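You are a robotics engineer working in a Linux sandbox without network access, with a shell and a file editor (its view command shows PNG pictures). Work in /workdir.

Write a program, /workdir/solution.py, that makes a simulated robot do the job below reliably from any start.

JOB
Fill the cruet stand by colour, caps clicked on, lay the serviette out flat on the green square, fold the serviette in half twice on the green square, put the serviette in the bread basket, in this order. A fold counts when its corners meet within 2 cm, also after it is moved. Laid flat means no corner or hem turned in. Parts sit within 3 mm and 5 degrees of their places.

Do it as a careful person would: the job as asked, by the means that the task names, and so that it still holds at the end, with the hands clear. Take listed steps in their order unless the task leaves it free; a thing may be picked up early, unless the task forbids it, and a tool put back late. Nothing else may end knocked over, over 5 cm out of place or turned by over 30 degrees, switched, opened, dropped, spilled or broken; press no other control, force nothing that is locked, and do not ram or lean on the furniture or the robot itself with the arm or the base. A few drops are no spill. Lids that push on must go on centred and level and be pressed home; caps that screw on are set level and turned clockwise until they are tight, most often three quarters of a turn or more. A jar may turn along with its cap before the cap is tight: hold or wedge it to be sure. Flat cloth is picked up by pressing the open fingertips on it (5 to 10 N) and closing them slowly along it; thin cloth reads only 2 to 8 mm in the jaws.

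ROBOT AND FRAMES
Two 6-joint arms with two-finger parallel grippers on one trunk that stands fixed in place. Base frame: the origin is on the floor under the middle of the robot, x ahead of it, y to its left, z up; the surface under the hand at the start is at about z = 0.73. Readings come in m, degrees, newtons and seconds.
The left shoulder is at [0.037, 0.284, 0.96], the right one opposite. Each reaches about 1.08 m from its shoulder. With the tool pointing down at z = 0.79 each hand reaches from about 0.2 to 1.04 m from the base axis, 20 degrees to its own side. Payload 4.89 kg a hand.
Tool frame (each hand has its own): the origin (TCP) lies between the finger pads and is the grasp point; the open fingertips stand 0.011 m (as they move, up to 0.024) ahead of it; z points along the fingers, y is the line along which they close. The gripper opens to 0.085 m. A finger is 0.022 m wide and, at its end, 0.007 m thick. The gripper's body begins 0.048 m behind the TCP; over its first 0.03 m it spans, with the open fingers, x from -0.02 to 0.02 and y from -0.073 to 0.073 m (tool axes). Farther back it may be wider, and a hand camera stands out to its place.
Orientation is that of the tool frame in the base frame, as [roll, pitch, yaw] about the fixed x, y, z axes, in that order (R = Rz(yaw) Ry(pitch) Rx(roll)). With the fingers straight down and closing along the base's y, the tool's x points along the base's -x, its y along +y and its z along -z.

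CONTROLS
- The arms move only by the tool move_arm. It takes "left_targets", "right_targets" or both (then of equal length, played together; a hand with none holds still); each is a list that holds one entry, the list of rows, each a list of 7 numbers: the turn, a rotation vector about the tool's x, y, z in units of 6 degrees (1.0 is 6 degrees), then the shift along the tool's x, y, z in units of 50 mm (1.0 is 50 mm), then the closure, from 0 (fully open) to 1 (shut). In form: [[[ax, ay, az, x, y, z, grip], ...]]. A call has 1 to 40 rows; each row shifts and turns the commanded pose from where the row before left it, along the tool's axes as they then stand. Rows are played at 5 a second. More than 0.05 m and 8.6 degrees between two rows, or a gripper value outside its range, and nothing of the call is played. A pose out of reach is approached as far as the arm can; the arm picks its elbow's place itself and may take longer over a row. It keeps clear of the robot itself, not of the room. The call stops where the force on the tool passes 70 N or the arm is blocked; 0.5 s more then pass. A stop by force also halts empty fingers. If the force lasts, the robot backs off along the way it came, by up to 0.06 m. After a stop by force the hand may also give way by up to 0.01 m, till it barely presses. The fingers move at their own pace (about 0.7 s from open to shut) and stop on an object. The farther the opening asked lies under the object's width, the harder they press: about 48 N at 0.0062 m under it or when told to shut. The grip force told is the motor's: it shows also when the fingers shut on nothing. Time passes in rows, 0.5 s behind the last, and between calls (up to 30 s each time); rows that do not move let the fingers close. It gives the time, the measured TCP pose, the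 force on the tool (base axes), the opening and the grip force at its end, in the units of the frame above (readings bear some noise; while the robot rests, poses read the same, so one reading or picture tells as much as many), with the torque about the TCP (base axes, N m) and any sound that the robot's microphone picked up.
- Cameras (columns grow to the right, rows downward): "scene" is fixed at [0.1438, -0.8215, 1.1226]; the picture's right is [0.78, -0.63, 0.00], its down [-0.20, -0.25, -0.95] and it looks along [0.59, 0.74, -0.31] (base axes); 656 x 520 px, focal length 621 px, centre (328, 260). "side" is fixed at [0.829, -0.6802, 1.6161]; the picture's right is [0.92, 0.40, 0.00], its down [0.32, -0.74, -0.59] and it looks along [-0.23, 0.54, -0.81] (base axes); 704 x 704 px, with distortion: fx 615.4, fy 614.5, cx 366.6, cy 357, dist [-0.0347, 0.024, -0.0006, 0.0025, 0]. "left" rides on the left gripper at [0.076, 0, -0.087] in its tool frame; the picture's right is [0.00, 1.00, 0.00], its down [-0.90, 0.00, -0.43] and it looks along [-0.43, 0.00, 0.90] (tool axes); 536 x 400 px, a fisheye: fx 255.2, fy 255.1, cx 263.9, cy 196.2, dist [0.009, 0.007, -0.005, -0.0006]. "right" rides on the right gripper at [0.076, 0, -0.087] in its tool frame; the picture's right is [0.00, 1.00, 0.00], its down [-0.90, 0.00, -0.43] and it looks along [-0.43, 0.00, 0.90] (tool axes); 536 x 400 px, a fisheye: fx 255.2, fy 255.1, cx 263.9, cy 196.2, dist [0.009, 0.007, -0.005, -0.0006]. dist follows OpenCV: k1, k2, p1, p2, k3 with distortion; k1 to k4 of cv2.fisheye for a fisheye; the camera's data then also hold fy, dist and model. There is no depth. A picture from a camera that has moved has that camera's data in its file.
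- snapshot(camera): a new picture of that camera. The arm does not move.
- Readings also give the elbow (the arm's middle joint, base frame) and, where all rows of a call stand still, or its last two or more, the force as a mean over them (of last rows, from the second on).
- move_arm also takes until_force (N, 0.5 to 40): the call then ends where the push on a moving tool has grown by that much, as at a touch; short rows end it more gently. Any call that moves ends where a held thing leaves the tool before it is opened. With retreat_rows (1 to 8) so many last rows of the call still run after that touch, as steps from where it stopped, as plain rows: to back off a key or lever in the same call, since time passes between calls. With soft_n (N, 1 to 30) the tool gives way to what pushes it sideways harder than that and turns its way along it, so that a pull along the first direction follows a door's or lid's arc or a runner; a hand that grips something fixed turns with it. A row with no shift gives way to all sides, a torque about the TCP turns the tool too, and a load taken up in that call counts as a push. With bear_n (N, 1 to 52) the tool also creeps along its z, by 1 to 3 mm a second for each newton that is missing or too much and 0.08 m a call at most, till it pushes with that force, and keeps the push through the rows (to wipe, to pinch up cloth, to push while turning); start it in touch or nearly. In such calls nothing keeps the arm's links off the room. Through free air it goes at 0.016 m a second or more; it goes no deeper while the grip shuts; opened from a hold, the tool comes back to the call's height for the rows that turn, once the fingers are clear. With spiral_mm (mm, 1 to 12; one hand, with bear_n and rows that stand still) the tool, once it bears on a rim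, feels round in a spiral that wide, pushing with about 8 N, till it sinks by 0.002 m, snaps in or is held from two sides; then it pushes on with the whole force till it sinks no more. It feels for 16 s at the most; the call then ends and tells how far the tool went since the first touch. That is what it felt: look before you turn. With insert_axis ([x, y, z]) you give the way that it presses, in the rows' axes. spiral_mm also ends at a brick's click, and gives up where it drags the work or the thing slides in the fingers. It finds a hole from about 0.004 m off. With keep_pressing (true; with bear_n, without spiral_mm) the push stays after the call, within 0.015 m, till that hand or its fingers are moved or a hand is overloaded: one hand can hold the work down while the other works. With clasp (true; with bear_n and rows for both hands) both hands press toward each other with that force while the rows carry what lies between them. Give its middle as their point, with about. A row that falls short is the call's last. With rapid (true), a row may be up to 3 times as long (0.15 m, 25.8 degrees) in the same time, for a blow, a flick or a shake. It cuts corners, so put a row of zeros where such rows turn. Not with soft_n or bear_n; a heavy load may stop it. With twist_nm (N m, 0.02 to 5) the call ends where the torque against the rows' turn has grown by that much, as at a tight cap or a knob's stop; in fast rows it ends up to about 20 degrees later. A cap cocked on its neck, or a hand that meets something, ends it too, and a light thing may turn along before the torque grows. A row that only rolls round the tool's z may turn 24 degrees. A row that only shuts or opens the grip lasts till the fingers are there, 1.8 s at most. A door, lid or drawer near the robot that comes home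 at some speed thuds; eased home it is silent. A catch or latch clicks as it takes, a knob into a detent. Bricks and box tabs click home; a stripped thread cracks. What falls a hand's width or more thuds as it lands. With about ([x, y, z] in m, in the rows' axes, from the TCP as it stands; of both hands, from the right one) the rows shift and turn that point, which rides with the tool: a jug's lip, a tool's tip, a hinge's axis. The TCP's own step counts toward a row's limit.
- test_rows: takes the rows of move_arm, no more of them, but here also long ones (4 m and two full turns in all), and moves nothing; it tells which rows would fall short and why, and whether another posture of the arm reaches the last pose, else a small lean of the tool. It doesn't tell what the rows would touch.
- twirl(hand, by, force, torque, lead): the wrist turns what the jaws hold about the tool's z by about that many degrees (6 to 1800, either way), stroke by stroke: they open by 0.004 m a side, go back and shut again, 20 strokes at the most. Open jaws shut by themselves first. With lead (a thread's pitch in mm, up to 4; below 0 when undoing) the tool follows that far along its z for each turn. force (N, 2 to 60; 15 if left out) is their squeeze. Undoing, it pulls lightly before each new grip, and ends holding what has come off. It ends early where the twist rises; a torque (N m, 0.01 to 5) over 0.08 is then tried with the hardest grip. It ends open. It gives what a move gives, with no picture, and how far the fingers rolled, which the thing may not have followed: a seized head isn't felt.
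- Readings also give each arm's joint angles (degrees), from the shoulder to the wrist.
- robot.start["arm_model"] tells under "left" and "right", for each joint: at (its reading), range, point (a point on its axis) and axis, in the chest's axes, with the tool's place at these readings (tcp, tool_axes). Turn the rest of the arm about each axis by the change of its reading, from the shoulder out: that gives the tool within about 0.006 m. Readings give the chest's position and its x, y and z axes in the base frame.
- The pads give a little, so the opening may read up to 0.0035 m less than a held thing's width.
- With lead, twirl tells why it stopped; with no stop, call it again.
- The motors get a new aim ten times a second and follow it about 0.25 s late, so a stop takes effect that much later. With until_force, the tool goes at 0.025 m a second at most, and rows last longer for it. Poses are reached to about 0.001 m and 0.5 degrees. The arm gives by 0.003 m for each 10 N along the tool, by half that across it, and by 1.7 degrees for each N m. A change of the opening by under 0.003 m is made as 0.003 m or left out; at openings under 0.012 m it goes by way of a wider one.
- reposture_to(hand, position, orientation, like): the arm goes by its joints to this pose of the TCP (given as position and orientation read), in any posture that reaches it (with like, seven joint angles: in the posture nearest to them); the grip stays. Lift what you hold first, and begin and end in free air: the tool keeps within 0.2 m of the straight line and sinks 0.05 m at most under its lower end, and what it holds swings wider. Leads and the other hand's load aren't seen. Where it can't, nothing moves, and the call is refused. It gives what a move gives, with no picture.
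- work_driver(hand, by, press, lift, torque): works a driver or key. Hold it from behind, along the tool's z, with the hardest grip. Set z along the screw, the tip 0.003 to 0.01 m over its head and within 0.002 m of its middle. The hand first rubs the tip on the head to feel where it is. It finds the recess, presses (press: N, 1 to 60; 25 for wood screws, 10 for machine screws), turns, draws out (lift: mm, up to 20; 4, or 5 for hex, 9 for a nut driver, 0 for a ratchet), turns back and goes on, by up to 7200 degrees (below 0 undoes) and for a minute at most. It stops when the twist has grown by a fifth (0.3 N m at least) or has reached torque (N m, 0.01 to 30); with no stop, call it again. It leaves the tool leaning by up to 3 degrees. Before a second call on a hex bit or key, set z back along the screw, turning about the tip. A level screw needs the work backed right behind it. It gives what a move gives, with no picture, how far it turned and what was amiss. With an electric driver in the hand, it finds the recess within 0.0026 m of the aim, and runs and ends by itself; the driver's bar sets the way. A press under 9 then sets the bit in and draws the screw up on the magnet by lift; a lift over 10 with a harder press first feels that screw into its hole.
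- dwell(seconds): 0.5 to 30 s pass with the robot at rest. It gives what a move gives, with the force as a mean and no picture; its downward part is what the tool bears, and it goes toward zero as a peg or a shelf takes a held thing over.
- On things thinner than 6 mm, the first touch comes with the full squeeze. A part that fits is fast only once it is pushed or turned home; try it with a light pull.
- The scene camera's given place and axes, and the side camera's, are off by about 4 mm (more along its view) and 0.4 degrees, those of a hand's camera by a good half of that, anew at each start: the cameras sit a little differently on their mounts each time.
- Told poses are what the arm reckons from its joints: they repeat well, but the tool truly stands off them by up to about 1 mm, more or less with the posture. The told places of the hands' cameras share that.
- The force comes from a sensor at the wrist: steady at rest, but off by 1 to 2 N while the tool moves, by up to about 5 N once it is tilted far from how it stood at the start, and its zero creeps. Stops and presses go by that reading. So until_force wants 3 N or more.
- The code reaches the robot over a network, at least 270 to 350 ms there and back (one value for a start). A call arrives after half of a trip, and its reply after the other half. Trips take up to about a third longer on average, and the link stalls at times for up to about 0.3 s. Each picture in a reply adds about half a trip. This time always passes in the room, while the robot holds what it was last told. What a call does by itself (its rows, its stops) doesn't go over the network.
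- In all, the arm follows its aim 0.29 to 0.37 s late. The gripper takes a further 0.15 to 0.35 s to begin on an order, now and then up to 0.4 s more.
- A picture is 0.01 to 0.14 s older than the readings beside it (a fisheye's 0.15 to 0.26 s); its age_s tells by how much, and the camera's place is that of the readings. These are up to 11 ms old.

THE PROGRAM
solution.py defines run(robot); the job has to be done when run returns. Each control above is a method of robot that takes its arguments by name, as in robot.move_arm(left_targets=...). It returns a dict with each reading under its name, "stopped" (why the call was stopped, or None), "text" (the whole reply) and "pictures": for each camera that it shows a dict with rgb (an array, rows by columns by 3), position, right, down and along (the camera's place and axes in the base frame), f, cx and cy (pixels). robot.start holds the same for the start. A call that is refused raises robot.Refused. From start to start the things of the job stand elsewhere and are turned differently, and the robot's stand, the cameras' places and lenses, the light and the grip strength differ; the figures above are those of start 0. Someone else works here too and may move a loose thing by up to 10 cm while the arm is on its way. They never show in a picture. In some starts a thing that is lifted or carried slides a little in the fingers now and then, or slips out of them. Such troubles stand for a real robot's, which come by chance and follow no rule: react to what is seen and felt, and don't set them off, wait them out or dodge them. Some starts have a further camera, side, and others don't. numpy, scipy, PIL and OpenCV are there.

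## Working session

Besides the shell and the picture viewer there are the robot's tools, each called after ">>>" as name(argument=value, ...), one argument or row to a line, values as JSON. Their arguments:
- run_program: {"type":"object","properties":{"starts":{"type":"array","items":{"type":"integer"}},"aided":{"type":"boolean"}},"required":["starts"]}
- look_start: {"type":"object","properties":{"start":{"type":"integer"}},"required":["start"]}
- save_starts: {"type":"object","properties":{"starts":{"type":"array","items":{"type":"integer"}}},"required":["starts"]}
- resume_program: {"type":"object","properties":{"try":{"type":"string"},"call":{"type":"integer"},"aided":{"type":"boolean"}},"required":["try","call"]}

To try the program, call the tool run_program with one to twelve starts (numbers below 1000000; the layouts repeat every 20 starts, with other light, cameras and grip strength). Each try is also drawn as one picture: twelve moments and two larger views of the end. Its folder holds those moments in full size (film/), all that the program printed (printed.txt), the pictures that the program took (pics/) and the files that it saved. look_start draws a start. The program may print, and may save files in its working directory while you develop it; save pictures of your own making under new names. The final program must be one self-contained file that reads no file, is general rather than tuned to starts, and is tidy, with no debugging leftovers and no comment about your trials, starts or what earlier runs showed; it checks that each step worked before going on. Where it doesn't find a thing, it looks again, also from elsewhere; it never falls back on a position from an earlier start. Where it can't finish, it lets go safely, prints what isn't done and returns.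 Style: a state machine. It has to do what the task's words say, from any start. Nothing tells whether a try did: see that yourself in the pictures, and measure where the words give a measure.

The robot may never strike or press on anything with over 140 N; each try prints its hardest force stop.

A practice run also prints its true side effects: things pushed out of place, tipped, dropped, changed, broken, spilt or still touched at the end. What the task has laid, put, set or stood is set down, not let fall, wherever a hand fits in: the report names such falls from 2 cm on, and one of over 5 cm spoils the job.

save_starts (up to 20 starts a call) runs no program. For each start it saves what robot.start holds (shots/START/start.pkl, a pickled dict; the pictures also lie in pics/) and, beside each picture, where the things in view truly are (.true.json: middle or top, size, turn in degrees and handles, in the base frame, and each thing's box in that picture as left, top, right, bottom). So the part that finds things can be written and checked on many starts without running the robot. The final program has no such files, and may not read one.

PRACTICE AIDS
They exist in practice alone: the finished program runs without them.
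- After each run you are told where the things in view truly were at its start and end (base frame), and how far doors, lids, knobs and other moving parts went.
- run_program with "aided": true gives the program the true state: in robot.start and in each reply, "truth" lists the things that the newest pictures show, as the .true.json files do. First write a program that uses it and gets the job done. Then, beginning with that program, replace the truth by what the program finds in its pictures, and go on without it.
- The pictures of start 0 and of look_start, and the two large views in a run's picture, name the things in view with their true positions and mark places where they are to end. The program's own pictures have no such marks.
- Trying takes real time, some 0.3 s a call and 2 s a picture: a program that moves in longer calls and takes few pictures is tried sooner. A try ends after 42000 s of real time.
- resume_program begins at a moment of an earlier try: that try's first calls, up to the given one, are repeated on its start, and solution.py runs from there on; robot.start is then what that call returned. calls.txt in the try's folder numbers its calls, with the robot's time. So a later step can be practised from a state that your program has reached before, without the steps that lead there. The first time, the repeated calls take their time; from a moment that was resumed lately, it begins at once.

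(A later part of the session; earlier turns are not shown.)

```bash
cd /workdir/dev; cat p7_cloth.py
```

```text
# ---------------------------------------------------------------- handling the serviette

PINCH = 0.04                # the opening from which one layer is pinched up
WIDE_PINCH = 0.056          # and two layers
CORNER_GRIP = 0.036         # from a corner's tip to where it is pinched
CORNER_PRESS = 0.024        # and to where a fingertip slides it
FOLD_LEAD = 0.0045          # the half that lands on top is taken this much shorter
LOOK_HEIGHT = 0.44
SIGN = {"left": 1, "right": -1}


class Slipped(Exception):
    """The cloth has left the fingers."""


class Fingers:
    """What one or both hands do to cloth that lies on the table."""

    def __init__(self, arms):
        self.arms = arms

    def pose(self, hand, xy, height, yaw, lean=(0, 0), opening=0.0, level=False):
        """Fingertips at a height over xy; level keeps both of them equally high when the arm must lean to reach."""
        pose = Pose(np.zeros(3), yaw, tuple(lean), opening).tip_at(at(xy, TABLE + height))
        way = heading(yaw) * np.sign(heading(yaw) @ (xy - self.arms.base[hand][:2])) if level else None
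        return self.arms.within_reach(hand, pose, way)

    def approach(self, poses):
        """Brings the fingertips to just over the table at these poses; false if something is in their way."""
        arms = self.arms
        if len(poses) == 1:
            arms.park(other(*poses))
        if (arms.move({h: arms.over(h, pose.raised(0.04)) + [pose.raised(0.03)] for h, pose in poses.items()})
                or arms.move({h: [pose.raised(0.012), pose.raised(0.004)] for h, pose in poses.items()})):
            arms.rise(poses, 0.05)
            return False
        return True

    def press(self, hands, force):
        for _ in range(3):
            self.arms.move({h: self.arms.aim[h] for h in hands}, rows=4, bear_n=force)
            if all(self.arms.force(h)[2] > 0.4 * force for h in hands):
                break

    def slide(self, starts, ends):
        """Presses the shut fingertips on the cloth and slides it along the table."""
        arms = self.arms
        if self.approach(starts):
            self.press(starts, 4)
            arms.move({h: arms.aim[h].shifted(ends[h].p - starts[h].p) for h in starts}, 0.02, rows=4, bear_n=4)
            arms.rise(starts, 0.04, 0.02)

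    def holds(self, hand):
        return self.arms.aim[hand].opening < 0.001 and 0.0009 < self.arms.width(hand) < 0.02

    def pinch(self, hand, pose, force=7, drift=(0, 0)):
        """Presses the open fingertips on the cloth and shuts them along it, rocking a little, while the hand drifts."""
        arms = self.arms
        for extra in (0, 5):
            if extra:
                arms.move({hand: [arms.aim[hand].raised(0.012), pose.raised(0.02), pose.raised(0.004)]}, 0.01)
            self.press([hand], force + extra)
            aim = arms.aim[hand]
            steps = [replace(aim.spread(pose.opening * (1 - k / 10)).shifted(at(drift, 0) * k / 10), yaw=aim.yaw + k % 2)
                     for k in range(1, 11)]
            arms.move({hand: steps + steps[-1:]})
            if self.holds(hand):
                return
        raise Slipped

    def unpinch(self, shifts, opening=PINCH + 0.01):
        """Opens the fingers while they press on the table, which draws the pinched fold flat again."""
        arms = self.arms
        self.press(shifts, 4)
        steps = {h: [replace(arms.aim[h].spread(opening * k / 8).shifted(at(shift * k / 8, 0)), yaw=arms.aim[h].yaw + k % 2)
                     for k in (1, 2, 3, 4, 5, 6, 7, 8, 8)] for h, shift in shifts.items()}
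        arms.move(steps)
        arms.rise(shifts, 0.04, 0.015)

    def carry(self, legs, step, **options):
        """A move with the cloth in the fingers."""
        stopped = self.arms.move(legs, step, **options)
        if stopped == OUT_OF_REACH and not options:
            self.arms.move({h: poses[-1] if isinstance(poses, list) else poses for h, poses in legs.items()}, step)
        elif stopped and not options:
            raise Slipped
        if not all(self.holds(h) for h in legs):
            raise Slipped

    def let_go(self, hands, away):
        """Opens the fingers from a fold and tips it over as they leave."""
        arms = self.arms
        arms.move({h: arms.aim[h].spread(0.02) for h in hands})
        arms.move({h: [arms.aim[h].shifted(at(0.01 * away, 0.015)), arms.aim[h].shifted(at(0.015 * away, 0.06))] for h in hands}, 0.015)


def lay_path(end, trail, length, low):
    """Places and heights along which a hanging length of cloth is swept onto the table and drawn out to the end."""
    return [(end + run * trail, height) for run, height in
            ((length + 0.055, length + 0.012), (length - 0.015, length - 0.03), (0.012, low + 0.022), (0, low))]


class Serviette:
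    """Spreads, folds and carries the serviette."""

    def __init__(self, arms, eyes):
        self.arms, self.eyes, self.fingers = arms, eyes, Fingers(arms)
        self.green = self.where = None
        self.drags = self.squarings = 0

    # ---- looking

    def find_green(self):
        for xy in ((0.62, 0.25), (0.75, 0.45), (0.55, 0.0), (0.8, 0.1)):
            for _ in range(3):
                plan = Plan(self.eyes.look("left", xy, LOOK_HEIGHT), xy, 0.45, TABLE, 0.002)
                patch = green_patch(plan)
                if patch.sum() * plan.cell ** 2 < 0.02:
                    break
                square = Square.around(plan.xy[patch])
                if abs(square.size[0] - square.size[1]) < 0.015 and square.size.min() > SIDE + 0.03:
                    return self.measure_green(plan.view, square)
                xy = square.centre + 0.5 * (square.centre - xy)
        raise Stuck("the green square is not to be seen")

    def measure_green(self, first, square):
        views = [first] + [self.eyes.look("left", square.centre, height, yaw)
                           for height, yaw in ((LOOK_HEIGHT, 90), (0.33, 0), (LOOK_HEIGHT, -90))]
        sightings = [(view, green_edges(view, square), None) for view in views]
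        shape = lambda x: Square(x[:2], np.degrees(x[2]), (x[3], x[3]))
        misfit = lambda x, view, pixels, _: shape(x).outside(view.points(pixels, TABLE))
        self.green = shape(self.eyes.calibrate("left", [s for s in sightings if len(s[1]) > 8], misfit,
                                               [*square.centre, np.radians(square.turn), square.size.mean()]))

    def look(self, height=LOOK_HEIGHT, stereo=True):
        """Finds the cloth, first where it was last, and takes it in from above."""
        places = [self.green.point(0, aside) for aside in (-0.3, 0, -0.6, 0.3)]
        for xy in places if self.where is None else [self.where] + places:
            for _ in range(3):
                cloth = Cloth(Plan(self.eyes.look("left", xy, height), xy, 0.32))
                if not cloth.found:
                    break
                self.where = (cloth.points.min(0) + cloth.points.max(0)) / 2
                if cloth.whole and gap(self.where, xy) < 0.07:
                    if stereo and cloth.corners and not cloth.open:
                        cloth = Cloth(cloth.plan, Plan(self.eyes.look("left", xy + [0, 0.14], height), xy, 0.32))
                    return cloth
                xy, height = self.where, height + (0 if cloth.whole else 0.03)
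        raise Stuck("the serviette is not to be seen")

    # ---- spreading

    def on_green(self, cloth):
        return self.green.outside(cloth.outline).max() < -0.003

    def spread(self, cloth):
        """One step towards a flat cloth on the green square."""
        if cloth.open and self.squarings < 3 and self.square_up(cloth):
            self.squarings += 1
            return
        plan = self.plan_lift(cloth)
        if plan:
            self.squarings = 0
            self.lift_and_lay(*plan)
        else:
            self.tease(cloth)

    def square_up(self, cloth):
        """Slides two corners of an open cloth to their places, so that the rest is drawn flat behind them."""
        arms, green, options = self.arms, self.green, []
        tips, ideal = cloth.squared()
        shift = green.centre - tips.mean(0)
        slack = np.array([(tip - place) @ c.inward for tip, place, c in zip(tips, ideal, cloth.corners)]).clip(0)
        for i in range(4):
            pair = [i, (i + 1) % 4]
            out = heading(green.turn + 90 * round((bearing(tips[pair].mean(0) - tips.mean(0)) - green.turn) / 90))
            need = shift @ out
            middle = green.centre + out * np.clip(0.025 - need, 0, 0.028)
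            middle = middle - across(out) * (shift @ across(out) - np.clip(shift @ across(out), -max(need, 0.025), max(need, 0.025)))
            starts = [tips[k] + CORNER_PRESS * cloth.corners[k].inward for k in pair]
            ends = [middle + (SIDE / 2 + 0.002 - CORNER_PRESS / np.sqrt(2)) * (out + side * across(out)) for side in (-1, 1)]
            options.append((need + 2 * slack[pair].sum(), out, starts, ends))
        for _, out, starts, ends in sorted(options, key=lambda option: -option[0])[:2]:
            order = np.argsort([-(start @ [0.5, 1]) for start in starts])
            begin, finish = {}, {}
            for hand, k in zip(HANDS, order):
                lean = max((self.fingers.pose(hand, xy, 0, 0).lean for xy in (starts[k], ends[k])), key=np.linalg.norm)
                yaw = bearing(starts[k] - arms.base[hand][:2])
                begin[hand], finish[hand] = (self.fingers.pose(hand, xy, 0, yaw, lean) for xy in (starts[k], ends[k]))
            if all(self.on_table(start) for start in starts) and arms.can_go(**{h: arms.over(h, begin[h]) + [finish[h]] for h in HANDS}):
                self.fingers.slide(begin, finish)
                self.where = np.mean(ends, 0) - out * SIDE / 2
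                return True
        return False

    def on_table(self, xy):
        """Whether a spot is clear of the table's near edge."""
        return (xy - self.green.centre) @ self.green.axes[0] > -self.green.size[0] / 2 + 0.005

    def tease(self, cloth):
        """Drags the cloth by a free corner, else by its rim, so that what lies tucked under it trails out."""
        self.drags += 1
        green, options = self.green, []
        core = cloth.plan.xy[ndimage.binary_erosion(cloth.mask, iterations=14)]
        core = core if len(core) else cloth.points
        room = Square(green.point(0.02, -0.03), green.turn, (0.32, 0.48))
        for turn in range(0, 360, 15):
            way = heading(turn)
            grips = [(c.tip + CORNER_PRESS * c.inward, -(c.ahead, c.behind)[k] @ way + 0.3 * ((self.drags + k) % 2))
                     for c in cloth.corners if -c.inward @ way > 0.2 for k in (0, 1)]
            if not grips or self.drags % 3 == 1:
                grips = [(core[np.argmax(core @ way)], -2.0 if cloth.corners and self.drags % 3 != 1 else 0.0)]
            for start, merit in grips:
                runs = np.arange(0.04, 0.25, 0.01)
                nearest = cloth.outline[np.argmin(cloth.outline @ green.axes[0])]
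                runs = [run for run in runs if room.outside(start + run * way) < 0
                        and (way @ green.axes[0] >= 0 or self.on_table(nearest + run * way))]
                if runs and self.on_table(start + 0.02 * green.axes[0]):
                    end = start + max(runs) * way
                    options.append((merit + 5 * max(runs) - gap(end, green.point(0.05, 0)), start, end))
        if not options:
            raise Stuck("the serviette lies where it can't be dragged")
        _, start, end = max(options, key=lambda option: option[0])
        yaw = wrap(bearing(end - start) + 90, 180)
        lean = max((self.fingers.pose("left", xy, 0, yaw).lean for xy in (start, end)), key=np.linalg.norm)
        self.fingers.slide(*({"left": self.fingers.pose("left", xy, 0, yaw, lean)} for xy in (start, end)))
        self.where = self.where + 0.8 * (end - start)

    def plan_lift(self, cloth):
        """The best way for both hands to take two corners of one hem: grips, and whether the cloth lies beyond them."""
        arms, plans = self.arms, []
        for a, b in cloth.hems():
            for corners, beyond in (({"left": a, "right": b}, 1), ({"left": b, "right": a}, -1)):
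                turn = wrap(bearing(corners["left"].tip - corners["right"].tip) - 90)
                if abs(turn) < 105 and self.on_table(a.tip + 0.02 * a.inward) and self.on_table(b.tip + 0.02 * b.inward):
                    merit = min(a.match, b.match) + 0.15 * beyond - abs(turn) / 500 - 20 * max(a.height, b.height)
                    plans.append((merit, corners, beyond, turn))
        for _, corners, beyond, turn in sorted(plans, key=lambda plan: -plan[0]):
            crowd = np.clip((0.26 - gap(corners["left"].tip, corners["right"].tip)) * 170, 0, 24)
            grips, drifts, yaws = {}, {}, {}
            for hand, corner in corners.items():
                spot, yaw = corner.tip + CORNER_GRIP * corner.inward, -SIGN[hand] * (90 - 45 * beyond)
                start = yaw + turn + wrap(bearing(corner.inward) - yaw - turn)
                azimuth = bearing(spot - arms.base[hand][:2])
                flip = 0 if abs(start - azimuth) < 145 else -180 * np.sign(start - azimuth)
                grips[hand] = self.fingers.pose(hand, spot, 0, start + flip, crowd * corner.inward, PINCH, True)
                drifts[hand] = -SIGN[hand] * beyond * across(corner.inward) * PINCH / 2
                yaws[hand] = yaw + flip
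            if arms.can_go(**{h: arms.over(h, pose) for h, pose in grips.items()}):
                return grips, drifts, yaws, beyond
        return None

    def lift_and_lay(self, grips, drifts, yaws, beyond):
        """Lifts the cloth by two corners, draws their hem taut and lays it down with the rest trailing out behind."""
        arms, fingers, green = self.arms, self.fingers, self.green
        if not fingers.approach(grips):
            return
        for hand in HANDS:
            fingers.pinch(hand, grips[hand], drift=drifts[hand])
        ahead, aside = green.axes
        centre = green.point(0.02 * beyond, 0)
        if beyond < 0:
            centre = centre - aside * max(centre[1] - 0.14, 0)
        path = lay_path(centre - beyond * ahead * (SIDE / 2 - 0.035), beyond * ahead, SIDE - 0.025, 0.003)

        def pair(xy, height, apart):
            crowd = np.clip((0.21 - apart) * 200, 0, 22)
            return {h: fingers.pose(h, xy + SIGN[h] * aside * apart / 2, height, green.turn + yaws[h], -SIGN[h] * crowd * aside,
                                    level=height < 0.03) for h in HANDS}

        apart = lambda: gap(arms.measured("left").tip, arms.measured("right").tip) - 0.005
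        top = (path[0][0], SIDE + 0.06)
        high = pair(*top, min(apart(), 0.205))
        fingers.carry({h: [arms.aim[h].raised(0.02), arms.within_reach(h, arms.aim[h].raised(0.26)), high[h]] for h in HANDS}, 0.035)
        fingers.carry(pair(*top, SIDE - 0.02), 0.005, until_force=3)
        stages = [pair(xy, height, apart()) for xy, height in path]
        fingers.carry({h: [stage[h] for stage in stages] for h in HANDS}, 0.03)
        fingers.unpinch({h: 0.025 * unit(SIGN[h] * aside - beyond * ahead) for h in HANDS})
        self.where = centre

    def set_down(self):
        """After a slip, lays down whatever a hand still holds and takes both hands clear."""
        arms, fingers = self.arms, self.fingers
        holding = [h for h in HANDS if fingers.holds(h)]
        for hand in HANDS:
            if hand not in holding:
                arms.move({hand: arms.aim[hand].spread(PINCH).raised(0.05)})
                arms.park(hand)
        for hand in holding:
            aim = arms.aim[hand]
            height = aim.tip[2] - TABLE
            if height > 0.03:
                end = self.green.point(-0.05, -0.1 if hand == "right" else 0.05)
                arms.move({hand: fingers.pose(hand, end, 0.004, aim.yaw)}, 0.03)
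            fingers.unpinch({hand: np.zeros(2)})
        self.where = self.green.centre

    # ---- folding

    def fold_grips(self, spots, openings):
        """Grips at both ends of the line along which the cloth is to fold, leaning apart where they are close."""
        line = unit(spots["left"] - spots["right"])
        crowd = np.clip((0.2 - gap(*spots.values())) * 200, 0, 20)
        yaws = {h: wrap(bearing(line), 90) - 90 * SIGN[h] * (abs(line[1]) > abs(line[0])) for h in HANDS}
        return {h: self.fingers.pose(h, spots[h], 0, yaws[h], -SIGN[h] * crowd * line, openings[h], True) for h in HANDS}

    def lay_fold(self, grips, end, trail):
        """Lifts the cloth by its pinched middle line, so that the halves hang together, and lays them down as one."""
        arms, fingers = self.arms, self.fingers
        line = grips["left"].tip[:2] - grips["right"].tip[:2]
        level, turn = across(trail) * np.sign(across(trail) @ line), wrap(bearing(line) - self.green.turn, 90)
        crowd = np.clip((0.2 - np.linalg.norm(line)) * 200, 0, 20)
        length = SIDE / 2 - PINCH / 2
        legs = {h: [arms.aim[h].raised(0.02), arms.within_reach(h, grips[h].spread(0).raised(length + 0.025))] +
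                [fingers.pose(h, xy + SIGN[h] * level * np.linalg.norm(line) / 2, height, grips[h].yaw - turn, -SIGN[h] * crowd * level)
                 for xy, height in lay_path(end, trail, length, 0.008)] for h in HANDS}
        fingers.carry(legs, 0.022)
        fingers.let_go(HANDS, -trail)
        self.where = end + trail * SIDE / 5

    def fold_once(self, cloth):
        ahead, aside = self.green.axes
        tips = np.array([c.tip for c in cloth.corners])
        middles = (tips + np.roll(tips, 1, 0)) / 2
        far, near = middles[np.argmax(middles @ ahead)], middles[np.argmin(middles @ ahead)]
        line = unit(far - near)
        spots = {"left": far - 0.02 * line + FOLD_LEAD * across(line), "right": near + 0.02 * line + FOLD_LEAD * across(line)}
        grips = self.fold_grips(spots, {"left": PINCH, "right": PINCH})
        if self.fingers.approach(grips):
            for hand in HANDS:
                self.fingers.pinch(hand, grips[hand])
            self.lay_fold(grips, self.green.point(0, -0.135), aside)

    def fold_twice(self, cloth):
        arms, fingers, green = self.arms, self.fingers, self.green
        box = cloth.box()
        spots = {h: box.point(FOLD_LEAD, SIGN[h] * (box.size[1] / 2 - 0.022)) for h in HANDS}
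        grips = self.fold_grips(spots, {"left": V['wide'], "right": V['spine']})
        if not fingers.approach(grips):
            return
        for hand in V['order']:
            fingers.pinch(hand, grips[hand], V['force'] if hand == "left" else 8)
        fingers.carry({h: arms.aim[h].raised(0.04) for h in HANDS}, 0.015)
        self.has_both_layers(box)
        self.lay_fold(grips, green.point(-0.09, (box.centre - green.centre) @ green.axes[1]), green.axes[0])

    def has_both_layers(self, box):
        return True

    # ---- into the basket

    def put_into(self, basket, cloth):
        """Takes the folded cloth by its last fold and draws it over the rim into the basket, so that it lands flat."""
        arms, fingers, box = self.arms, self.fingers, cloth.box()
        opening = PINCH + 0.006
        grip = fingers.pose("right", box.point(opening / 2 - 0.012 - box.size[0] / 2, 0.012), 0, box.turn + 90, opening=opening, level=True)
        if not fingers.approach({"right": grip}):
            return
        fingers.pinch("right", grip, 6, box.axes[0] * opening / 2)
        over = lambda out, height: fingers.pose("right", basket.point(0, basket.size[1] / 2 + out), height, basket.turn)
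        aim = arms.aim["right"]
        fingers.carry({"right": [aim.raised(0.05), arms.within_reach("right", aim.raised(0.19)), over(0.14, 0.19), over(0.06, 0.155)]}, 0.03)
        fingers.carry({"right": [over(0.04, 0.15), over(-0.03, 0.12), over(-0.08, 0.06), over(-0.125, 0.025), over(-0.15, 0.01)]}, 0.015)
        fingers.let_go(["right"], -basket.axes[1])
        self.where = basket.centre
```

```bash
cd /workdir/dev; for f in spy.py variants.py lab2.py lab3.py e7.py e8.py e9.py looks.py signed.py replay.py fake.py fake2.py t_fold.py show.py; do echo "#### $f"; cat $f; done
```

```text
#### spy.py
import time
LOG=open('log.txt','w')
def log(*a): print(*a,file=LOG,flush=True)
def say(*a): print(*a,flush=True); log(*a)
class Spy:
    """Development wrapper: logs every call and keeps the newest truth."""
    def __init__(s,robot):
        s.r=robot; s.start=robot.start; s.Refused=robot.Refused; s.n=0; s.truth={}; s.note(robot.start); s.t0=time.time(); s.clock=robot.start['clock']
    def note(s,rep):
        for t in rep.get('truth') or []: s.truth[t['name']]=t
    def __getattr__(s,name):
        def f(**k):
            rep=getattr(s.r,name)(**k); s.n+=1; s.note(rep); c=rep.get('clock',s.clock)
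            opts={a:b for a,b in k.items() if not a.endswith('_targets')}
            st=(rep.get('stopped') or '').replace('the force on the tool changed by as much as was asked; the commanded pose now lies on the row\'s line, as far along as the tool got','touch')
            log(f"#{s.n} t{time.time()-s.t0:.0f} c{c:.1f} {name if name!='move_arm' else 'mv'} {opts or ''} {st}",
              *[f"{h[0].upper()}{rep[h+'_position']} F{rep[h+'_ft_force']} w{rep[h+'_grip_width']}" for h in('left','right') if h+'_targets' in k and h+'_position' in rep],
              *[l for l in rep['text'].split('\n') if not l.startswith(('clock','left_','right_','left joints','right joints','chest','stopped','taken'))])
            s.clock=c
            return rep
        return f
#### variants.py
VARIANTS={(0.591, 0.195): ('low', 'perp', 0.024, 'two', 'edge'), (0.627, 0.142): ('high', 'perp', 0.024, 'one', 'corner'), (0.646, 0.04): ('low', 'par', 0.024, 'two', 'centre'), (0.553, 0.091): ('high', 'par', 0.024, 'two', 'edge2'), (0.552, 0.1): ('low', 'diag', 0.024, 'one', 'edge'), (0.56, 0.03): ('high', 'diag', 0.024, 'two', 'corner'), (0.56, -0.018): ('low', 'perp', 0.018, 'one', 'centre'), (0.646, 0.034): ('high', 'perp', 0.018, 'two', 'edge'), (0.558, 0.054): ('low', 'perp', 0.032, 'two', 'corner'), (0.626, 0.024): ('high', 'perp', 0.032, 'one', 'edge2'), (0.561, 0.025): ('low', 'par', 0.018, 'two', 'edge'), (0.62, -0.014): ('high', 'par', 0.032, 'two', 'centre')}
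#### lab2.py
def draw(cloth,tag,truth=None):
    draw.k=getattr(draw,'k',0)+1; pl=cloth.plan
    im=np.clip(pl.rgb,0,255).astype(np.uint8)[:,:,::-1].copy(); px=lambda q:tuple(map(int,((np.asarray(q)[:2]-pl.origin)/pl.cell)[::-1].round()))
    if truth:
        for i,q in enumerate(truth['own_corners']): cv2.circle(im,px(q),3,(255,0,0),-1); cv2.putText(im,str(i),px(np.array(q[:2])+0.004),0,0.6,(255,0,0),2)
    for w in getattr(cloth,'wedges',[]):
        ok=any(w is c for c in cloth.corners)
        if ok: cv2.circle(im,px(w.tip),9,(0,0,0),2)
        elif w.match>0.55: cv2.circle(im,px(w.tip),9,(0,0,255),2)
    c=px(cloth.centre if cloth.found else pl.xy[320,320]); x0,y0=np.clip(np.array(c)-220,0,im.shape[0]-440); im=im[y0:y0+440,x0:x0+440].copy()
    cv2.putText(im,tag+(f" {truth['lies_open']}" if truth else ''),(5,428),0,1.0,(0,0,255),3); cv2.imwrite(f'look_{draw.k:02d}.png',im)
def traced(cls,*names):
    for name in names:
        def wrap_(f,name=name):
            def g(s,*a,**k):
                log('DO',name); DevServiette.tag=name[:9]; return f(s,*a,**k)
            return g
        setattr(cls,name,wrap_(getattr(cls,name)))
class DevServiette(Serviette):
    tag='heap'
    def look(s,*a,**k):
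        cl=super().look(*a,**k); s.report(cl); return cl
    def report(s,cl):
        t=s.arms.robot.truth.get('serviette'); tag={'fold_once':'half','fold_twic':'quarter','put_into':'basket'}.get(s.tag,s.tag); draw(cl,tag,t)
        if not cl.found: return
        b=cl.box(); o=b.outside(cl.outline)
        log('LOOK',draw.k,tag,'A%.4f'%cl.area,len(cl.corners),len(list(cl.hems())),'open',cl.open,'flat',cl.flat,'box',b.size.round(3),round(o.min(),3),round(o.max(),3),[(w.tip.round(3).tolist(),float(round(w.match,2)),round(w.height,3),np.round(w.margins,3).tolist()) for w in cl.corners])
        if t:
            C=np.array(t['own_corners']); log('TRUE',t['lies_open'],t['top_z'],t['own_corners'],'sides',[round(gap(C[i],C[i-1]),3) for i in range(4)],'diags',round(gap(C[0],C[2]),3),round(gap(C[1],C[3]),3))
    def has_both_layers(s,box):
        w=[s.arms.width(h) for h in HANDS]; shot(s.eyes,'left',f"{V['wide']} {V['force']} {V['order'][0]} w{w}"); log('LAYERS',w,box.centre.round(3),box.size.round(3),corners(s.arms.robot)); return True
traced(DevServiette,'square_up','tease','lift_and_lay','set_down','fold_once','fold_twice','put_into')
_pinch=Fingers.pinch
def pinch_(s,hand,*a,**k):
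    try: _pinch(s,hand,*a,**k)
    finally: log('P',hand,s.arms.width(hand))
Fingers.pinch=pinch_
_say=say
def say(*a): log(*a)
#### lab3.py
def setup(robot):
    r=Spy(robot); arms=Arms(r); eyes=Eyes(arms); S=DevServiette(arms,eyes)
    t=r.truth.get('green square')
    if t: S.green=Square(t['top'][:2],0,(0.38,0.38))
    return r,arms,eyes,S
def shot(eyes,hand,tag,crop=None):
    v=eyes.take(hand); im=v.rgb[:,:,::-1].copy(); shot.k=getattr(shot,'k',0)+1
    if crop: im=im[crop[0]:crop[1],crop[2]:crop[3]].copy()
    cv2.putText(im,tag,(5,20),0,0.55,(0,0,255),2); cv2.imwrite(f'shot_{shot.k:02d}.png',im); return v
def nip(S,hand,pose,opening,force,rows,shift=(0,0),wiggle=0.0,end=0.0,bear=False):
    arms=S.arms; pose=pose.spread(opening)
    arms.move({hand:arms.over(hand,pose.raised(0.03))+[pose.raised(0.03)]}); arms.move({hand:pose.raised(0.005)},0.015)
    arms.move({hand:arms.aim[hand]},rows=4,bear_n=force); aim=arms.aim[hand]; c0=arms.reply['clock']
    steps=[replace(aim.spread(opening+(end-opening)*k/rows).shifted(at(np.array(shift)*k/rows,0)),yaw=aim.yaw+wiggle*(k%2)) for k in range(1,rows+1)]
    arms.move({hand:steps+steps[-1:]},**({'bear_n':force} if bear else {}))
    return f"w{arms.width(hand)*1e3:.1f} F{arms.force(hand)[2]:.0f} {arms.reply['clock']-c0:.1f}s"
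def corners(r): return (np.array(r.truth['serviette']['own_corners'])*1e3).astype(int).tolist()
def rel(r):
    C=np.array(r.truth['serviette']['own_corners']); D=np.linalg.norm(C[:,None]-C,axis=-1).max()
    return f"spread {D*1e3:.0f} "+str(np.round((C-C.mean(0))*1e3).astype(int).tolist()).replace(' ','')+f" at {C.mean(0).round(3)} top {r.truth['serviette']['top_z']}"
#### e7.py
def run(robot):
    global V
    n=int(robot.start['left_position'][0]*1e4+robot.start['right_position'][1]*1e4)%6
    wide,force=((0.056,12),(0.044,16),(0.064,8))[n%3]
    V=dict(wide=wide,force=force,spine=0.044,order=HANDS[::(-1,1)[n%2]]); _say(V)
    r=Spy(robot); arms=Arms(r); eyes=Eyes(arms); S=DevServiette(arms,eyes)
    S.find_green(); log('GREEN',S.green.centre,S.green.turn,S.green.size,eyes.mount['left'].round(4))
    for k in range(15):
        cl=S.look()
        if cl.flat and S.on_green(cl) or k==14 or time.time()-r.t0>2500: break
        try: S.spread(cl)
        except Slipped: S.set_down()
    _say('flat',cl.flat,k,r.truth['serviette']['lies_open'],'t',round(time.time()-r.t0))
    if not cl.open: return
    try:
        S.fold_once(cl); cl=S.look(0.36,False)
        S.fold_twice(cl); cl=S.look(0.32,False)
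        B=r.truth['basket']; basket=Square(B['top'][:2],wrap(B['yaw'],90),(0.2,0.2))
        eyes.look('right',basket.centre,0.3); S.put_into(basket,cl)
    except Slipped: _say('slipped'); S.set_down(); S.look(); return
    S.report(Cloth(Plan(eyes.look('right',basket.centre,0.3),basket.centre,0.32)))
    _say(rel(r)[:10],'t',round(time.time()-r.t0))
#### e8.py
def layers(r,order):
    C=np.array(r.truth['serviette']['own_corners'])*1e3
    return ' '.join(str(np.round(C[k]-[0,0,730]).astype(int).tolist()).replace(' ','') for k in order)+f" top {r.truth['serviette']['top_z']}"
def run(robot):
    r,arms,eyes,S=setup(robot); F=S.fingers
    C=np.array(r.truth['serviette']['own_corners']); o=np.argsort(C[:,0]); near=sorted(o[:2],key=lambda k:C[k,2]); far=sorted(o[2:],key=lambda k:C[k,2])
    order=[far[1],far[0],near[0],near[1]]
    def ph(t,pic=True):
        if pic: shot(eyes,'left',t)
        _say(t,layers(r,order),[arms.width(h) for h in HANDS],[round(arms.force(h)[2]) for h in HANDS])
    ph('start',False)
    c=C[:,:2].mean(0); a=unit(C[far,:2].mean(0)-C[near,:2].mean(0)); b=across(a)
    spots={'left':c-0.026*b,'right':c-0.124*b}
    grips=S.fold_grips(spots,{'left':0.056,'right':0.044}); F.approach(grips)
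    F.pinch('left',grips['left'],12); ph('L',False); F.pinch('right',grips['right'],8); ph('R')
    length=0.12; line=spots['left']-spots['right']; crowd=20; end=c-0.074*b-0.08*a
    F.carry({h:[arms.aim[h].raised(0.02),arms.aim[h].raised(0.155)] for h in HANDS},0.022); ph('hang')
    for k,(xy,height) in enumerate(lay_path(end,a,length,0.012)):
        F.carry({h:F.pose(h,xy+SIGN[h]*line/2,height,grips[h].yaw,-SIGN[h]*crowd*b) for h in HANDS},0.022); ph(f'wp{k}',k>0)
    arms.move({h: arms.aim[h].spread(0.02) for h in HANDS}); ph('open')
    arms.move({h: [arms.aim[h].shifted(at(-0.01*a, 0.015)), arms.aim[h].shifted(at(-0.015*a, 0.06))] for h in HANDS}, 0.015); ph('left')
#### e9.py
def run(robot):
    r=Spy(robot); arms=Arms(r); eyes=Eyes(arms); S=DevServiette(arms,eyes); F=S.fingers
    rng=np.random.default_rng(int(robot.start['pictures']['left']['rgb'].sum()))
    S.find_green(); log('GREEN',S.green.centre,S.green.turn,S.green.size,eyes.mount['left'].round(4))
    V3=lambda:np.array(r.truth['serviette']['own_corners'][3])
    n=[0]
    def state(tag):
        v=V3(); view=eyes.look('left',v[:2],0.24); v=V3(); cl=Cloth(Plan(view,v[:2],0.12))
        near=cl.points[np.linalg.norm(cl.points-v[:2],axis=1)<0.045]; u=unit(near.mean(0)-v[:2])
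        d=np.linalg.norm(cl.outline-v[:2],axis=1).min()*(1 if cl.plan.sample(cl.mask,v[:2])[0]>0.5 else -1)
        p=Plan(view,v[:2],0.04,cell=0.0004); im=np.clip(p.rgb,0,255).astype(np.uint8)[:,:,::-1].copy(); cv2.circle(im,(100,100),3,(255,0,0),-1)
        cv2.putText(im,f'{tag} {d*1e3:.0f} z{(v[2]-TABLE)*1e3:.0f}',(3,18),0,0.55,(0,0,255),2); n[0]+=1; cv2.imwrite(f'look_9{n[0]:02d}.png',im)
        log('CORNER',tag,round(d*1e3,1),v,len(near)); return v[:2],u,d,len(near)
    def rub(start,way,run,force,lean=0.0,step=0.008,along=True,spin=0):
        yaw=wrap(bearing(way)+(90 if along else 0),180)
        pose=F.pose('left',start,0,yaw,lean*way)
        if not F.approach({'left':pose}): return
        F.press(['left'],force); a=arms.aim['left']
        arms.move({'left':replace(a.shifted(at(way*run,0)),yaw=a.yaw+spin)},step,bear_n=force); arms.rise(['left'],0.04,0.02)
    for k in range(2): cl=S.look(stereo=False); S.tease(cl)
    v,u,d,m=state('first')
    ex=S.green.point(-0.23,0)[0]
    def out():
        rub(v+0.03*u,unit(unit(S.green.centre+[0.03,0]-v)*0.4-u),0.07,4,step=0.02)
    def edge():
        s=v+0.025*u; e=np.array([ex+0.011,np.clip(s[1]+0.05,S.green.centre[1]-0.05,1)]); pose=F.pose('left',s,0,90+wrap(bearing(u),360) if abs(bearing(u))<60 else -90+wrap(bearing(u)-0,360)*0+0)
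        turn=-wrap(bearing(u)); pose=F.pose('left',s,0,wrap(bearing(u)+90,180)); 
        if abs(pose.yaw+turn)>140: pose=replace(pose,yaw=pose.yaw-180*np.sign(pose.yaw+turn))
        F.approach({'left':pose}); F.press(['left'],4); a=arms.aim['left']; b=replace(a.to(e+[0.08,0],a.p[2]),yaw=a.yaw+turn)
        arms.move({'left':[b,b.to(e,a.p[2])]},0.02,bear_n=4); log('EDGE',ex,V3()); shot(eyes,'left','edge')
        arms.move({'left':arms.aim['left'].shifted(np.array([0.07,0,0]))},0.008,bear_n=4); log('EDGE',V3()); arms.rise(['left'],0.04,0.02)
    cures=dict(c1=lambda:rub(v+0.005*u,u,0.04,3),c2=lambda:rub(v-0.004*u,u,0.07,3),c3=lambda:rub(v+0.006*u,u,0.04,3,lean=25),c4=lambda:rub(v-0.006*u,u,0.04,3,lean=-25),
               c5=edge,c6=lambda:rub(v+0.002*u,unit(u+across(u)),0.05,3),c7=lambda:rub(v+0.011*u,u,0.04,2))
    names=list(rng.permutation(list(cures))); res=[]
    out(); v,u,d,m=state('out'); res.append(f'{d*1e3:.0f}')
    for name in names[:5]:
        cures[name](); v,u,d,m=state(name); res.append(f'{name}:{d*1e3:.0f}')
        if time.time()-r.t0>1300: break
        if name!='c5': out(); v,u,d,m=state('out'); res.append(f'/{d*1e3:.0f}')
    _say(*res)
#### looks.py
import sys; sys.path.insert(0,'/workdir/dev')
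from cam import *
run=sys.argv[1]; sc=float(sys.argv[2]); pat=sys.argv[3]; ss=sys.argv[4:]; rows=[]
for s in ss:
    ims=[cv2.resize(cv2.imread(f),None,fx=sc,fy=sc,interpolation=cv2.INTER_AREA) for f in sorted(glob.glob(f'runs/{run}_start{s}/look_{pat}.png'))]
    if ims: cv2.putText(ims[0],s,(5,22),0,0.8,(255,255,0),2); rows.append(grid(ims,len(ims)))
cv2.imwrite('/tmp/a.png',grid(rows,1))
#### signed.py
import sys,re,ast,numpy as np
run=sys.argv[1]
for s in sys.argv[2:]:
    L=open(f'runs/{run}_start{s}/log.txt').read().split('\n'); out=[]; prev=None
    for i,l in enumerate(L):
        if l.startswith('LOOK'): tag=l.split()[2]
        if l.startswith('TRUE'):
            C=np.array(ast.literal_eval(l[l.index('[['):l.index(']]')+2]))*1e3; D=np.linalg.norm(C[:,None]-C,axis=-1)
            if tag=='half' and prev is not None and ptag not in('half','quarter','basket'):
                o=np.argsort(prev[:,0]); near=sorted(o[:2],key=lambda k:prev[k,1]); far=sorted(o[2:],key=lambda k:prev[k,1])
                out.append(f"\n   flat {popen} | top-bottom near {(C[near[1]]-C[near[0]])[:2].round().astype(int)} far {(C[far[1]]-C[far[0]])[:2].round().astype(int)}")
            if tag=='quarter' and ptag=='half':
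                ref=C[near[1]]; out.append(f"| vs L4: L1 {(C[far[1]]-ref)[:2].round().astype(int)} L2 {(C[far[0]]-ref)[:2].round().astype(int)} L3 {(C[near[0]]-ref)[:2].round().astype(int)} spread {D.max():.0f}")
            if tag=='basket': out.append(f"| basket {D.max():.0f}")
            prev=C; ptag=tag; popen=l.split()[1]
    print(s,' '.join(out).lstrip('\n'))
#### replay.py
"""Offline: rebuilds the looks of a run from its saved pictures."""
import sys,re,ast,glob; sys.path.insert(0,'/workdir/dev'); sys.path.insert(0,'/workdir')
from cam import *
import solution as S
def arr(l): return np.array(ast.literal_eval(l[l.index('[['):l.index(']]')+2]))
def looks(run,s,stereo=True):
    d=f'/workdir/runs/{run}_start{s}'; L=open(d+'/log.txt').read().split('\n'); pics=[f for f in sorted(glob.glob(d+'/pics/*.png')) if not f.split('/')[-1].startswith('000')]
    g=[l for l in L if l.startswith('GREEN')][0]; mount=np.array(g[g.rindex('[')+1:g.rindex(']')].split(),float)
    k=0; recent=[]
    for i,l in enumerate(L):
        if ' snapshot ' in l: recent.append(pics[k]); k+=1
        if l.startswith('DO'): recent=[]
        if l.startswith('LOOK') and L[i+1].startswith('TRUE') and recent[-1].endswith('left.png'):
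            C=arr(L[i+1]); views=[S.View(loadpic(f),mount) for f in recent[-2:]]; c=(C[:,:2].min(0)+C[:,:2].max(0))/2
            two=len(views)==2 and abs(views[1].eye[1]-views[0].eye[1]-0.14)<0.05 and abs(views[1].eye[0]-views[0].eye[0])<0.03 or len(views)==2 and abs(views[1].eye[2]-views[0].eye[2])>0.01 and 0
            cl=S.Cloth(S.Plan(views[0],c,0.32),S.Plan(views[1],c,0.32) if stereo else None) if two else S.Cloth(S.Plan(views[-1],c,0.32))
            nxt=[x[3:] for x in L[i:] if x.startswith('DO')]
            yield int(l.split()[1]),l.split()[2],cl,C,float(L[i+1].split()[1]),(nxt[0] if nxt else '-')
#### fake.py
"""Kinematic stand-in for catching coding errors before a real try."""
import sys; sys.path.insert(0,'/workdir/dev'); sys.path.insert(0,'/workdir')
from cam import *
from scipy.spatial.transform import Rotation as Rot
class Fake:
    class Refused(Exception): pass
    def __init__(s,k):
        s.start=start(k); s.start['truth']=list(truth(k).values()); s.rep=dict(s.start); s.k=k
        s.T={h:(np.array(s.start[h+'_position']),Rot.from_euler('xyz',s.start[h+'_orientation'],degrees=True).as_matrix()) for h in('left','right')}
    def move_arm(s,**k):
        s.rep=dict(s.rep,stopped=None,text='')
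        for h in('left','right'):
            if h+'_targets' in k:
                rows=k[h+'_targets'][0]; assert 1<=len(rows)<=40; p,R=s.T[h]
                for r in rows:
                    assert np.linalg.norm(r[:3])*6<=8.6*(3 if k.get("rapid") else 1) and np.linalg.norm(r[3:6])<=(3 if k.get("rapid") else 1) and 0<=r[6]<=1,r
                    p=p+R@np.array(r[3:6])*0.05; R=R@Rot.from_rotvec(np.array(r[:3])*6,degrees=True).as_matrix()
                s.T[h]=(p,R); s.rep[h+'_position']=p.round(4).tolist(); s.rep[h+'_orientation']=Rot.from_matrix(R).as_euler('xyz',degrees=True).tolist(); s.rep[h+'_grip_width']=max(0.085*(1-r[6]),0.0016)
        return s.rep
    def snapshot(s,camera): return dict(s.rep,pictures={camera:s.start['pictures'][camera]},text='')
    def test_rows(s,**k): return dict(s.rep,text='')
#### fake2.py
"""Kinematic stand-in with a flat painted world, for catching coding errors."""
import sys; sys.path.insert(0,'/workdir/dev'); sys.path.insert(0,'/workdir')
from fake import *
import solution as S
class Fake2(Fake):
    def __init__(s,k):
        super().__init__(k); s.tr=truth(k); s.G=np.array(s.tr['green square']['top'][:2]); s.cloth=(s.G+[0,-0.25],20,(0.296,0.25)); s.pinches=0; [t.update(lies_open=1.0) for t in s.start['truth'] if t['name']=='serviette']
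    def move_arm(s,**k):
        r=super().move_arm(**k)
        for h in('left','right'): r[h+'_ft_force']=[0,0,k.get('bear_n',0)]
        if k.get('bear_n')==4 and len(list(k.values())[0][0])>=4 and abs(list(k.values())[0][0][0][3])>0.01: s.cloth=(s.G+[0,-0.01],2,s.cloth[2])
        if k.get('bear_n',0)>=6:
            s.pinches+=1
            s.cloth=[s.cloth,(s.G+[0,-0.1],2,(0.296,0.296)),(s.G+[0,-0.1],8,(0.296,0.296)),(s.G+[0,-0.08],0,(0.29,0.145)),(s.G+[0,-0.08],0,(0.29,0.145)),(s.G+[-0.04,-0.08],0,(0.145,0.145)),(s.G+[-0.04,-0.08],0,(0.145,0.145)),(np.array(s.tr['basket']['top'][:2]),0,(0.145,0.145))][min(s.pinches,7)]
        return r
    def snapshot(s,camera):
        if camera not in s.T: return dict(s.rep,pictures={camera:s.start["pictures"][camera]},text="")
        p=dict(s.start['pictures'][camera]); P,R=s.T[camera]
        p['position']=(P+R@np.array([0.076,0,-0.087])).tolist(); p['right']=(R@[0,1,0]).tolist(); p['down']=(R@[-0.9,0,-0.43]).tolist(); p['along']=(R@[-0.43,0,0.9]).tolist()
        v=S.View(p); uv=np.moveaxis(np.indices((400,536)),0,-1)[...,::-1].astype(float); xy=v.points(uv,0.73)
        wood=np.array([170,134,97.]); im=np.tile(wood,(400,536,1))
        col=lambda a,b,v:wood*np.exp([v-a,v,v+b])
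        im[np.abs(xy-s.G).max(-1)<0.19]=col(0.53,0.15,0)
        c,t,sz=s.cloth; q=(xy-c)@np.array([S.heading(t),S.heading(t+90)]).T+np.array(sz)/2; m=((q>0)&(q<sz)).all(-1)
        im[m]=col(0.1,-0.5,0.3); w=(np.abs((q-0.023+0.0195)%0.039-0.0195)<0.004).any(-1); im[m&w]=col(0.2,0.15,0.4)
        p['rgb']=np.clip(cv2.GaussianBlur(im,(0,0),0.8),0,255).astype(np.uint8)
        return dict(s.rep,pictures={camera:p},text='')
if __name__=='__main__':
    import os; os.makedirs('/tmp/w',exist_ok=True); os.chdir('/tmp/w')
    S.run(Fake2(int(sys.argv[1])))
#### t_fold.py
import sys; sys.path.insert(0,'/workdir/dev')
from fake2 import *
import os; os.makedirs('/tmp/w',exist_ok=True); os.chdir('/tmp/w')
class F(Fake2):
    def move_arm(s,**k):
        c=s.cloth; r=super().move_arm(**k); s.cloth=c; return r
for k in map(int,sys.argv[1:]):
    f=F(k); S.V=dict(wide=0.056,force=12,spine=0.044,order=S.HANDS)
    r=S.Spy(f); arms=S.Arms(r); eyes=S.Eyes(arms); V=S.DevServiette(arms,eyes); V.green=S.Square(f.G,0,(0.38,0.38))
    f.cloth=(f.G,2,(0.294,0.294)); V.where=f.G; cl=V.look(); print(k,cl.open,cl.flat,V.on_green(cl),cl.area)
    V.fold_once(cl); f.cloth=(f.G+[0,-0.08],1,(0.3,0.15)); cl=V.look(0.36,False)
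    V.fold_twice(cl); f.cloth=(f.G+[-0.04,-0.08],1,(0.15,0.15)); cl=V.look(0.32,False)
    B=f.tr['basket']; V.put_into(S.Square(B['top'][:2],S.wrap(B['yaw'],90),(0.2,0.2)),cl); V.set_down()
    print(r.n)
#### show.py
import sys; sys.path.insert(0,'/workdir/dev')
from cam import *
import os
cols=int(sys.argv[1]); sc=float(sys.argv[2]); ims=[]
for f in sys.argv[3:]:
    im=cv2.imread(f); im=cv2.resize(im,None,fx=sc,fy=sc,interpolation=cv2.INTER_AREA if sc<1 else cv2.INTER_CUBIC)
    cv2.putText(im,'/'.join(f.split('/')[1:]).replace('pics/','').replace('start','s')[:-4],(5,18),0,0.55,(0,255,255),2); ims.append(im)
cv2.imwrite('/tmp/a.png',grid(ims,cols))
```

```bash
cd /workdir; cat dev/e2.py; ls runs | tail -50 | tr '\n' ' '; nproc; free -g
```

```text
HOLE={'oil':-0.093,'vinegar':-0.027,'salt':0.036,'pepper':0.096}
def cruets(b,names):
    T=dict(b.truth); st=T['cruet stand']; a=np.radians(st['yaw']); u=np.array([np.cos(a),np.sin(a)]); sc=np.array(st['centre'][:2])
    yaw=(st['yaw']+180)%360-180
    b.go(right=([sc[0]-0.03,sc[1]+0.05,0.98],leaned(0,[-15,0]))); b.snap('right')
    b.go(right=([sc[0]-0.05,sc[1],0.90],down(yaw))); b.snap('right')
    b.go(right=[([sc[0]-0.05,sc[1],0.90],down(0)),(None,down(-yaw))]); b.snap('right')
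    b.go(right=(None,down(0)))
    for n in names:
        tall=n in('oil','vinegar'); c=T[n+' cruet']['centre']; w=0.04 if tall else 0.034; z=0.796 if tall else 0.780
        h=sc+u*HOLE[n]
        b.go(right=([c[0],c[1],0.875],down(yaw),clo(w+0.016))); b.snap('right')
        b.go(right=([c[0],c[1],z],),step=0.025)
        b.go(right=(None,None,1.0))
        b.go(right=[([c[0],c[1],z+0.11],),([*h,z+0.11],),([*h,z+0.05],)]); b.snap('right')
        b.go(right=([*h,z+0.028],),step=0.02)
        r=b.go(right=([*h,z-0.004],),step=0.004,until_force=5)
        if b.pose('right')[0][2]>z+0.015:
            r=b.go(right=(None,),nmin=3,bear_n=10,spiral_mm=4); print(r['text'])
        b.go(right=(None,None,clo(w+0.014)))
        b.go(right=([*h,0.89],)); b.snap('right'); print(b.truth[n+' cruet'],b.truth['cruet stand'],h)
    for n in names:
        tall=n in('oil','vinegar'); c=b.truth[n+' cap']['centre']; w=0.026 if tall else 0.032; z=0.7585
        t=b.truth[n+' cruet']; h=t['centre'][:2]; top=t['foot_top_z'][1]
        b.go(right=[([c[0],c[1],0.89],down(yaw),clo(w+0.016)),([c[0],c[1],0.82],)]); b.snap('right')
        b.go(right=([c[0],c[1],z],),step=0.025)
        b.go(right=(None,None,1.0))
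        zz=top+z-0.73
        b.go(right=[([c[0],c[1],0.90],),([*h,0.90],),([*h,zz+0.02],)]); b.snap('right')
        b.go(right=([*h,zz+0.004],),step=0.02)
        r=b.go(right=([*h,zz-0.016],),step=0.002,until_force=6)
        r=b.go(right=(None,),nmin=8,bear_n=30); print(r['text']); print(r.keys())
        b.snap('right'); print(b.truth[n+' cap'],b.truth[n+' cruet'])
        b.go(right=(None,None,clo(w+0.014)))
        b.go(right=([*h,top+0.045],)); b.go(right=(None,None,1.0))
        b.go(right=([*h,top+0.028],),step=0.003,until_force=6)
        r=b.go(right=(None,),nmin=8,bear_n=50); print(r['text'])
        b.go(right=([*h,0.90],None,clo(0.05))); b.snap('right'); print(b.truth[n+' cap'],b.truth[n+' cruet'])
    b.snap('scene')

def at_tip(pt,R,h=0.0):
    """TCP so that the shut fingertips' lowest edge is h over the point"""
    return np.array([pt[0],pt[1],TABLE+h+0.011*abs(R[2,0])])-0.024*R[:,2]
def pinch2(b,L,Rr,RL,RR,w=0.028,z0=0.06):
    b.go(left=[(at_tip(L,RL,z0+0.04),RL,clo(w)),(at_tip(L,RL,z0),),(at_tip(L,RL,0.006),)],right=[(at_tip(Rr,RR,z0+0.04),RR,clo(w)),(at_tip(Rr,RR,z0),),(at_tip(Rr,RR,0.006),)])
    b.go(left=[(None,)]*4+[(None,None,clo(w*(1-k/5))) for k in range(1,6)],right=[(None,)]*4+[(None,None,clo(w*(1-k/5))) for k in range(1,6)],bear_n=7)
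def cloth(b,variant):
    S=b.truth['serviette']; G=np.array(b.truth['green square']['top'][:2]); C=np.array(S['own_corners'])[:,:2]; cen=np.array(S['centre'][:2])
    un=lambda v:v/np.linalg.norm(v)
    L=C[3]+0.015*un(cen-C[3]); Rr=C[2]+0.008*un(cen-C[2]); e=un(L-Rr); a=np.degrees(np.arctan2(e[1],e[0]))-90
    pinch2(b,L,Rr,leaned(a-90,-15*e),leaned(a+90,15*e))
    d=np.linalg.norm(L-Rr)
    for rnd in range(2):
        pl,_=b.pose('left'); pr,_=b.pose('right')
        RL=leaned(-90,[0,-20]); RR=leaned(90,[0,20])
        x0=G[0]+0.1; y0=G[1]-0.02
        RL=leaned(-90,[20,-15]); RR=leaned(90,[20,20])
        b.go(left=[(pl+[0,0,0.10],),([x0,y0+d/2,1.12],RL)],right=[(pr+[0,0,0.10],),([x0,y0-d/2,1.12],RR)])
        b.snap('left'); b.snap('scene')
        r=b.go(left=([x0,y0+0.17,1.12],),right=([x0,y0-0.17,1.12],),step=0.005,until_force=3)
        b.snap('scene'); print(b.truth['serviette'])
        pl,_=b.pose('left'); pr,_=b.pose('right'); d=pl[1]-pr[1]-0.004
        path=[(x0+0.06,1.06),(x0+0.03,1.0),(x0-0.10,0.86),(G[0]-0.10,0.78),(G[0]-0.14,0.762)]
        b.go(left=[([x,y0+d/2,z],) for x,z in path],right=[([x,y0-d/2,z],) for x,z in path],step=0.03)
        b.snap('scene')
        b.go(left=(None,None,clo(0.03)),right=(None,None,clo(0.03)))
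        pl,_=b.pose('left'); pr,_=b.pose('right')
        b.go(left=[(pl+[0,0,0.05],),([G[0],G[1],1.0],leaned(0,[-15,0]))],right=[(pr+[0,0,0.05],),([G[0]-0.1,G[1]-0.35,0.95],)])
        b.snap('left'); print(b.truth['serviette'])
        if rnd==1 or not variant: break
        C=np.array(b.truth['serviette']['own_corners'])[:,:2]; cen=C.mean(0); F=C[np.argsort(-C[:,0])[:2]]; F=F[np.argsort(-F[:,1])]
        L=F[0]+0.027*un(cen-F[0]); Rr=F[1]+0.027*un(cen-F[1]); d=np.linalg.norm(L-Rr)-0.03
        pinch2(b,L,Rr,leaned(-90,[0,0]),leaned(90,[0,25]))
def run(robot):
    b=Bot(robot); k=robot.start['left_position']
    if abs(k[0]-0.5907)<1e-3: cruets(b,['salt','vinegar'])
    elif abs(k[0]-0.5516)<1e-3: cruets(b,['pepper','oil'])
    else: cloth(b,abs(k[0]-0.5601)<1e-3)
004_start5 004_start6 004_start7 004_start8 004_start9 005_start9 006_start9 007_start9 008_start9 009_start0 009_start1 009_start10 009_start11 009_start2 009_start3 009_start4 009_start5 009_start6 009_start7 009_start8 009_start9 010_start10 011_start10 012_start10 013_start10 014_start12 014_start13 014_start14 014_start15 014_start16 014_start17 014_start18 014_start19 014_start20 014_start21 014_start22 014_start23 015_start10 016_start117 016_start137 016_start157 016_start17 016_start177 016_start3 016_start37 016_start43 016_start57 016_start63 016_start77 016_start97 2
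               total        used        free      shared  buff/cache   available
Mem:               3           0           3           0           0           3
Swap:              0           0           0
```

```bash
cd /workdir; python3 dev/looks.py 014 0.30 '*' 12 13 14 15 16 17; cp /tmp/a.png /tmp/a1.png; python3 dev/looks.py 014 0.30 '*' 18 19 20 21 22 23; python3 dev/signed.py 014 12 13 14 15 16 17 18 19 20 21 22 23; for s in 12 13 14 15 16 17 18 19 20 21 22 23; do echo $s $(grep -E '^(P |DO set)' runs/014_start$s/log.txt | awk '{printf "%s%s ", substr($2,1,1), $3*10000}'); done
```

```text
12 
13    flat 0.98 | top-bottom near [-7  4] far [-6  8] | vs L4: L1 [-8 14] L2 [10  3] L3 [ 6 -8] spread 26 | basket 23
14    flat 0.99 | top-bottom near [-16  18] far [-12  40] | vs L4: L1 [-23  13] L2 [ 30 -61] L3 [  2 -59] spread 91 | basket 161
15 
16    flat 0.99 | top-bottom near [6 7] far [5 1] | vs L4: L1 [-10  25] L2 [ 14 -37] L3 [ -5 -39] spread 66 | basket 227
17 
18    flat 0.98 | top-bottom near [-8  2] far [-5  5] | vs L4: L1 [3 0] L2 [17 -8] L3 [ 13 -12] spread 19 | basket 19
19 
20 
21    flat 0.96 | top-bottom near [5 6] far [  7 -25] | vs L4: L1 [ 21 -20] L2 [19  6] L3 [ 18 -36] spread 42 | basket 34
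22 
23 
12 l16 r19 l24 r13 s0 l19 r19
13 l16 r20 l20 r20 l28 r24 r44
14 l17 r20 l20 r20 r28 l59 r20
15 l24 r18 l21 r21 l10 r21 s0
16 l20 r17 l20 r20 l25 r28 r39
17 l20 r25 l20 r20 l20 r25
18 l21 r25 l25 r21 l44 r51 r29
19 l23 r17 s0
20 l19 r19 l19 r19
21 l20 r24 l24 r20 l24 r16 l20 r24 l28 r40 r28
22 l32 r16 s0
23 l20 r20 l20 r20 l20 r20
```

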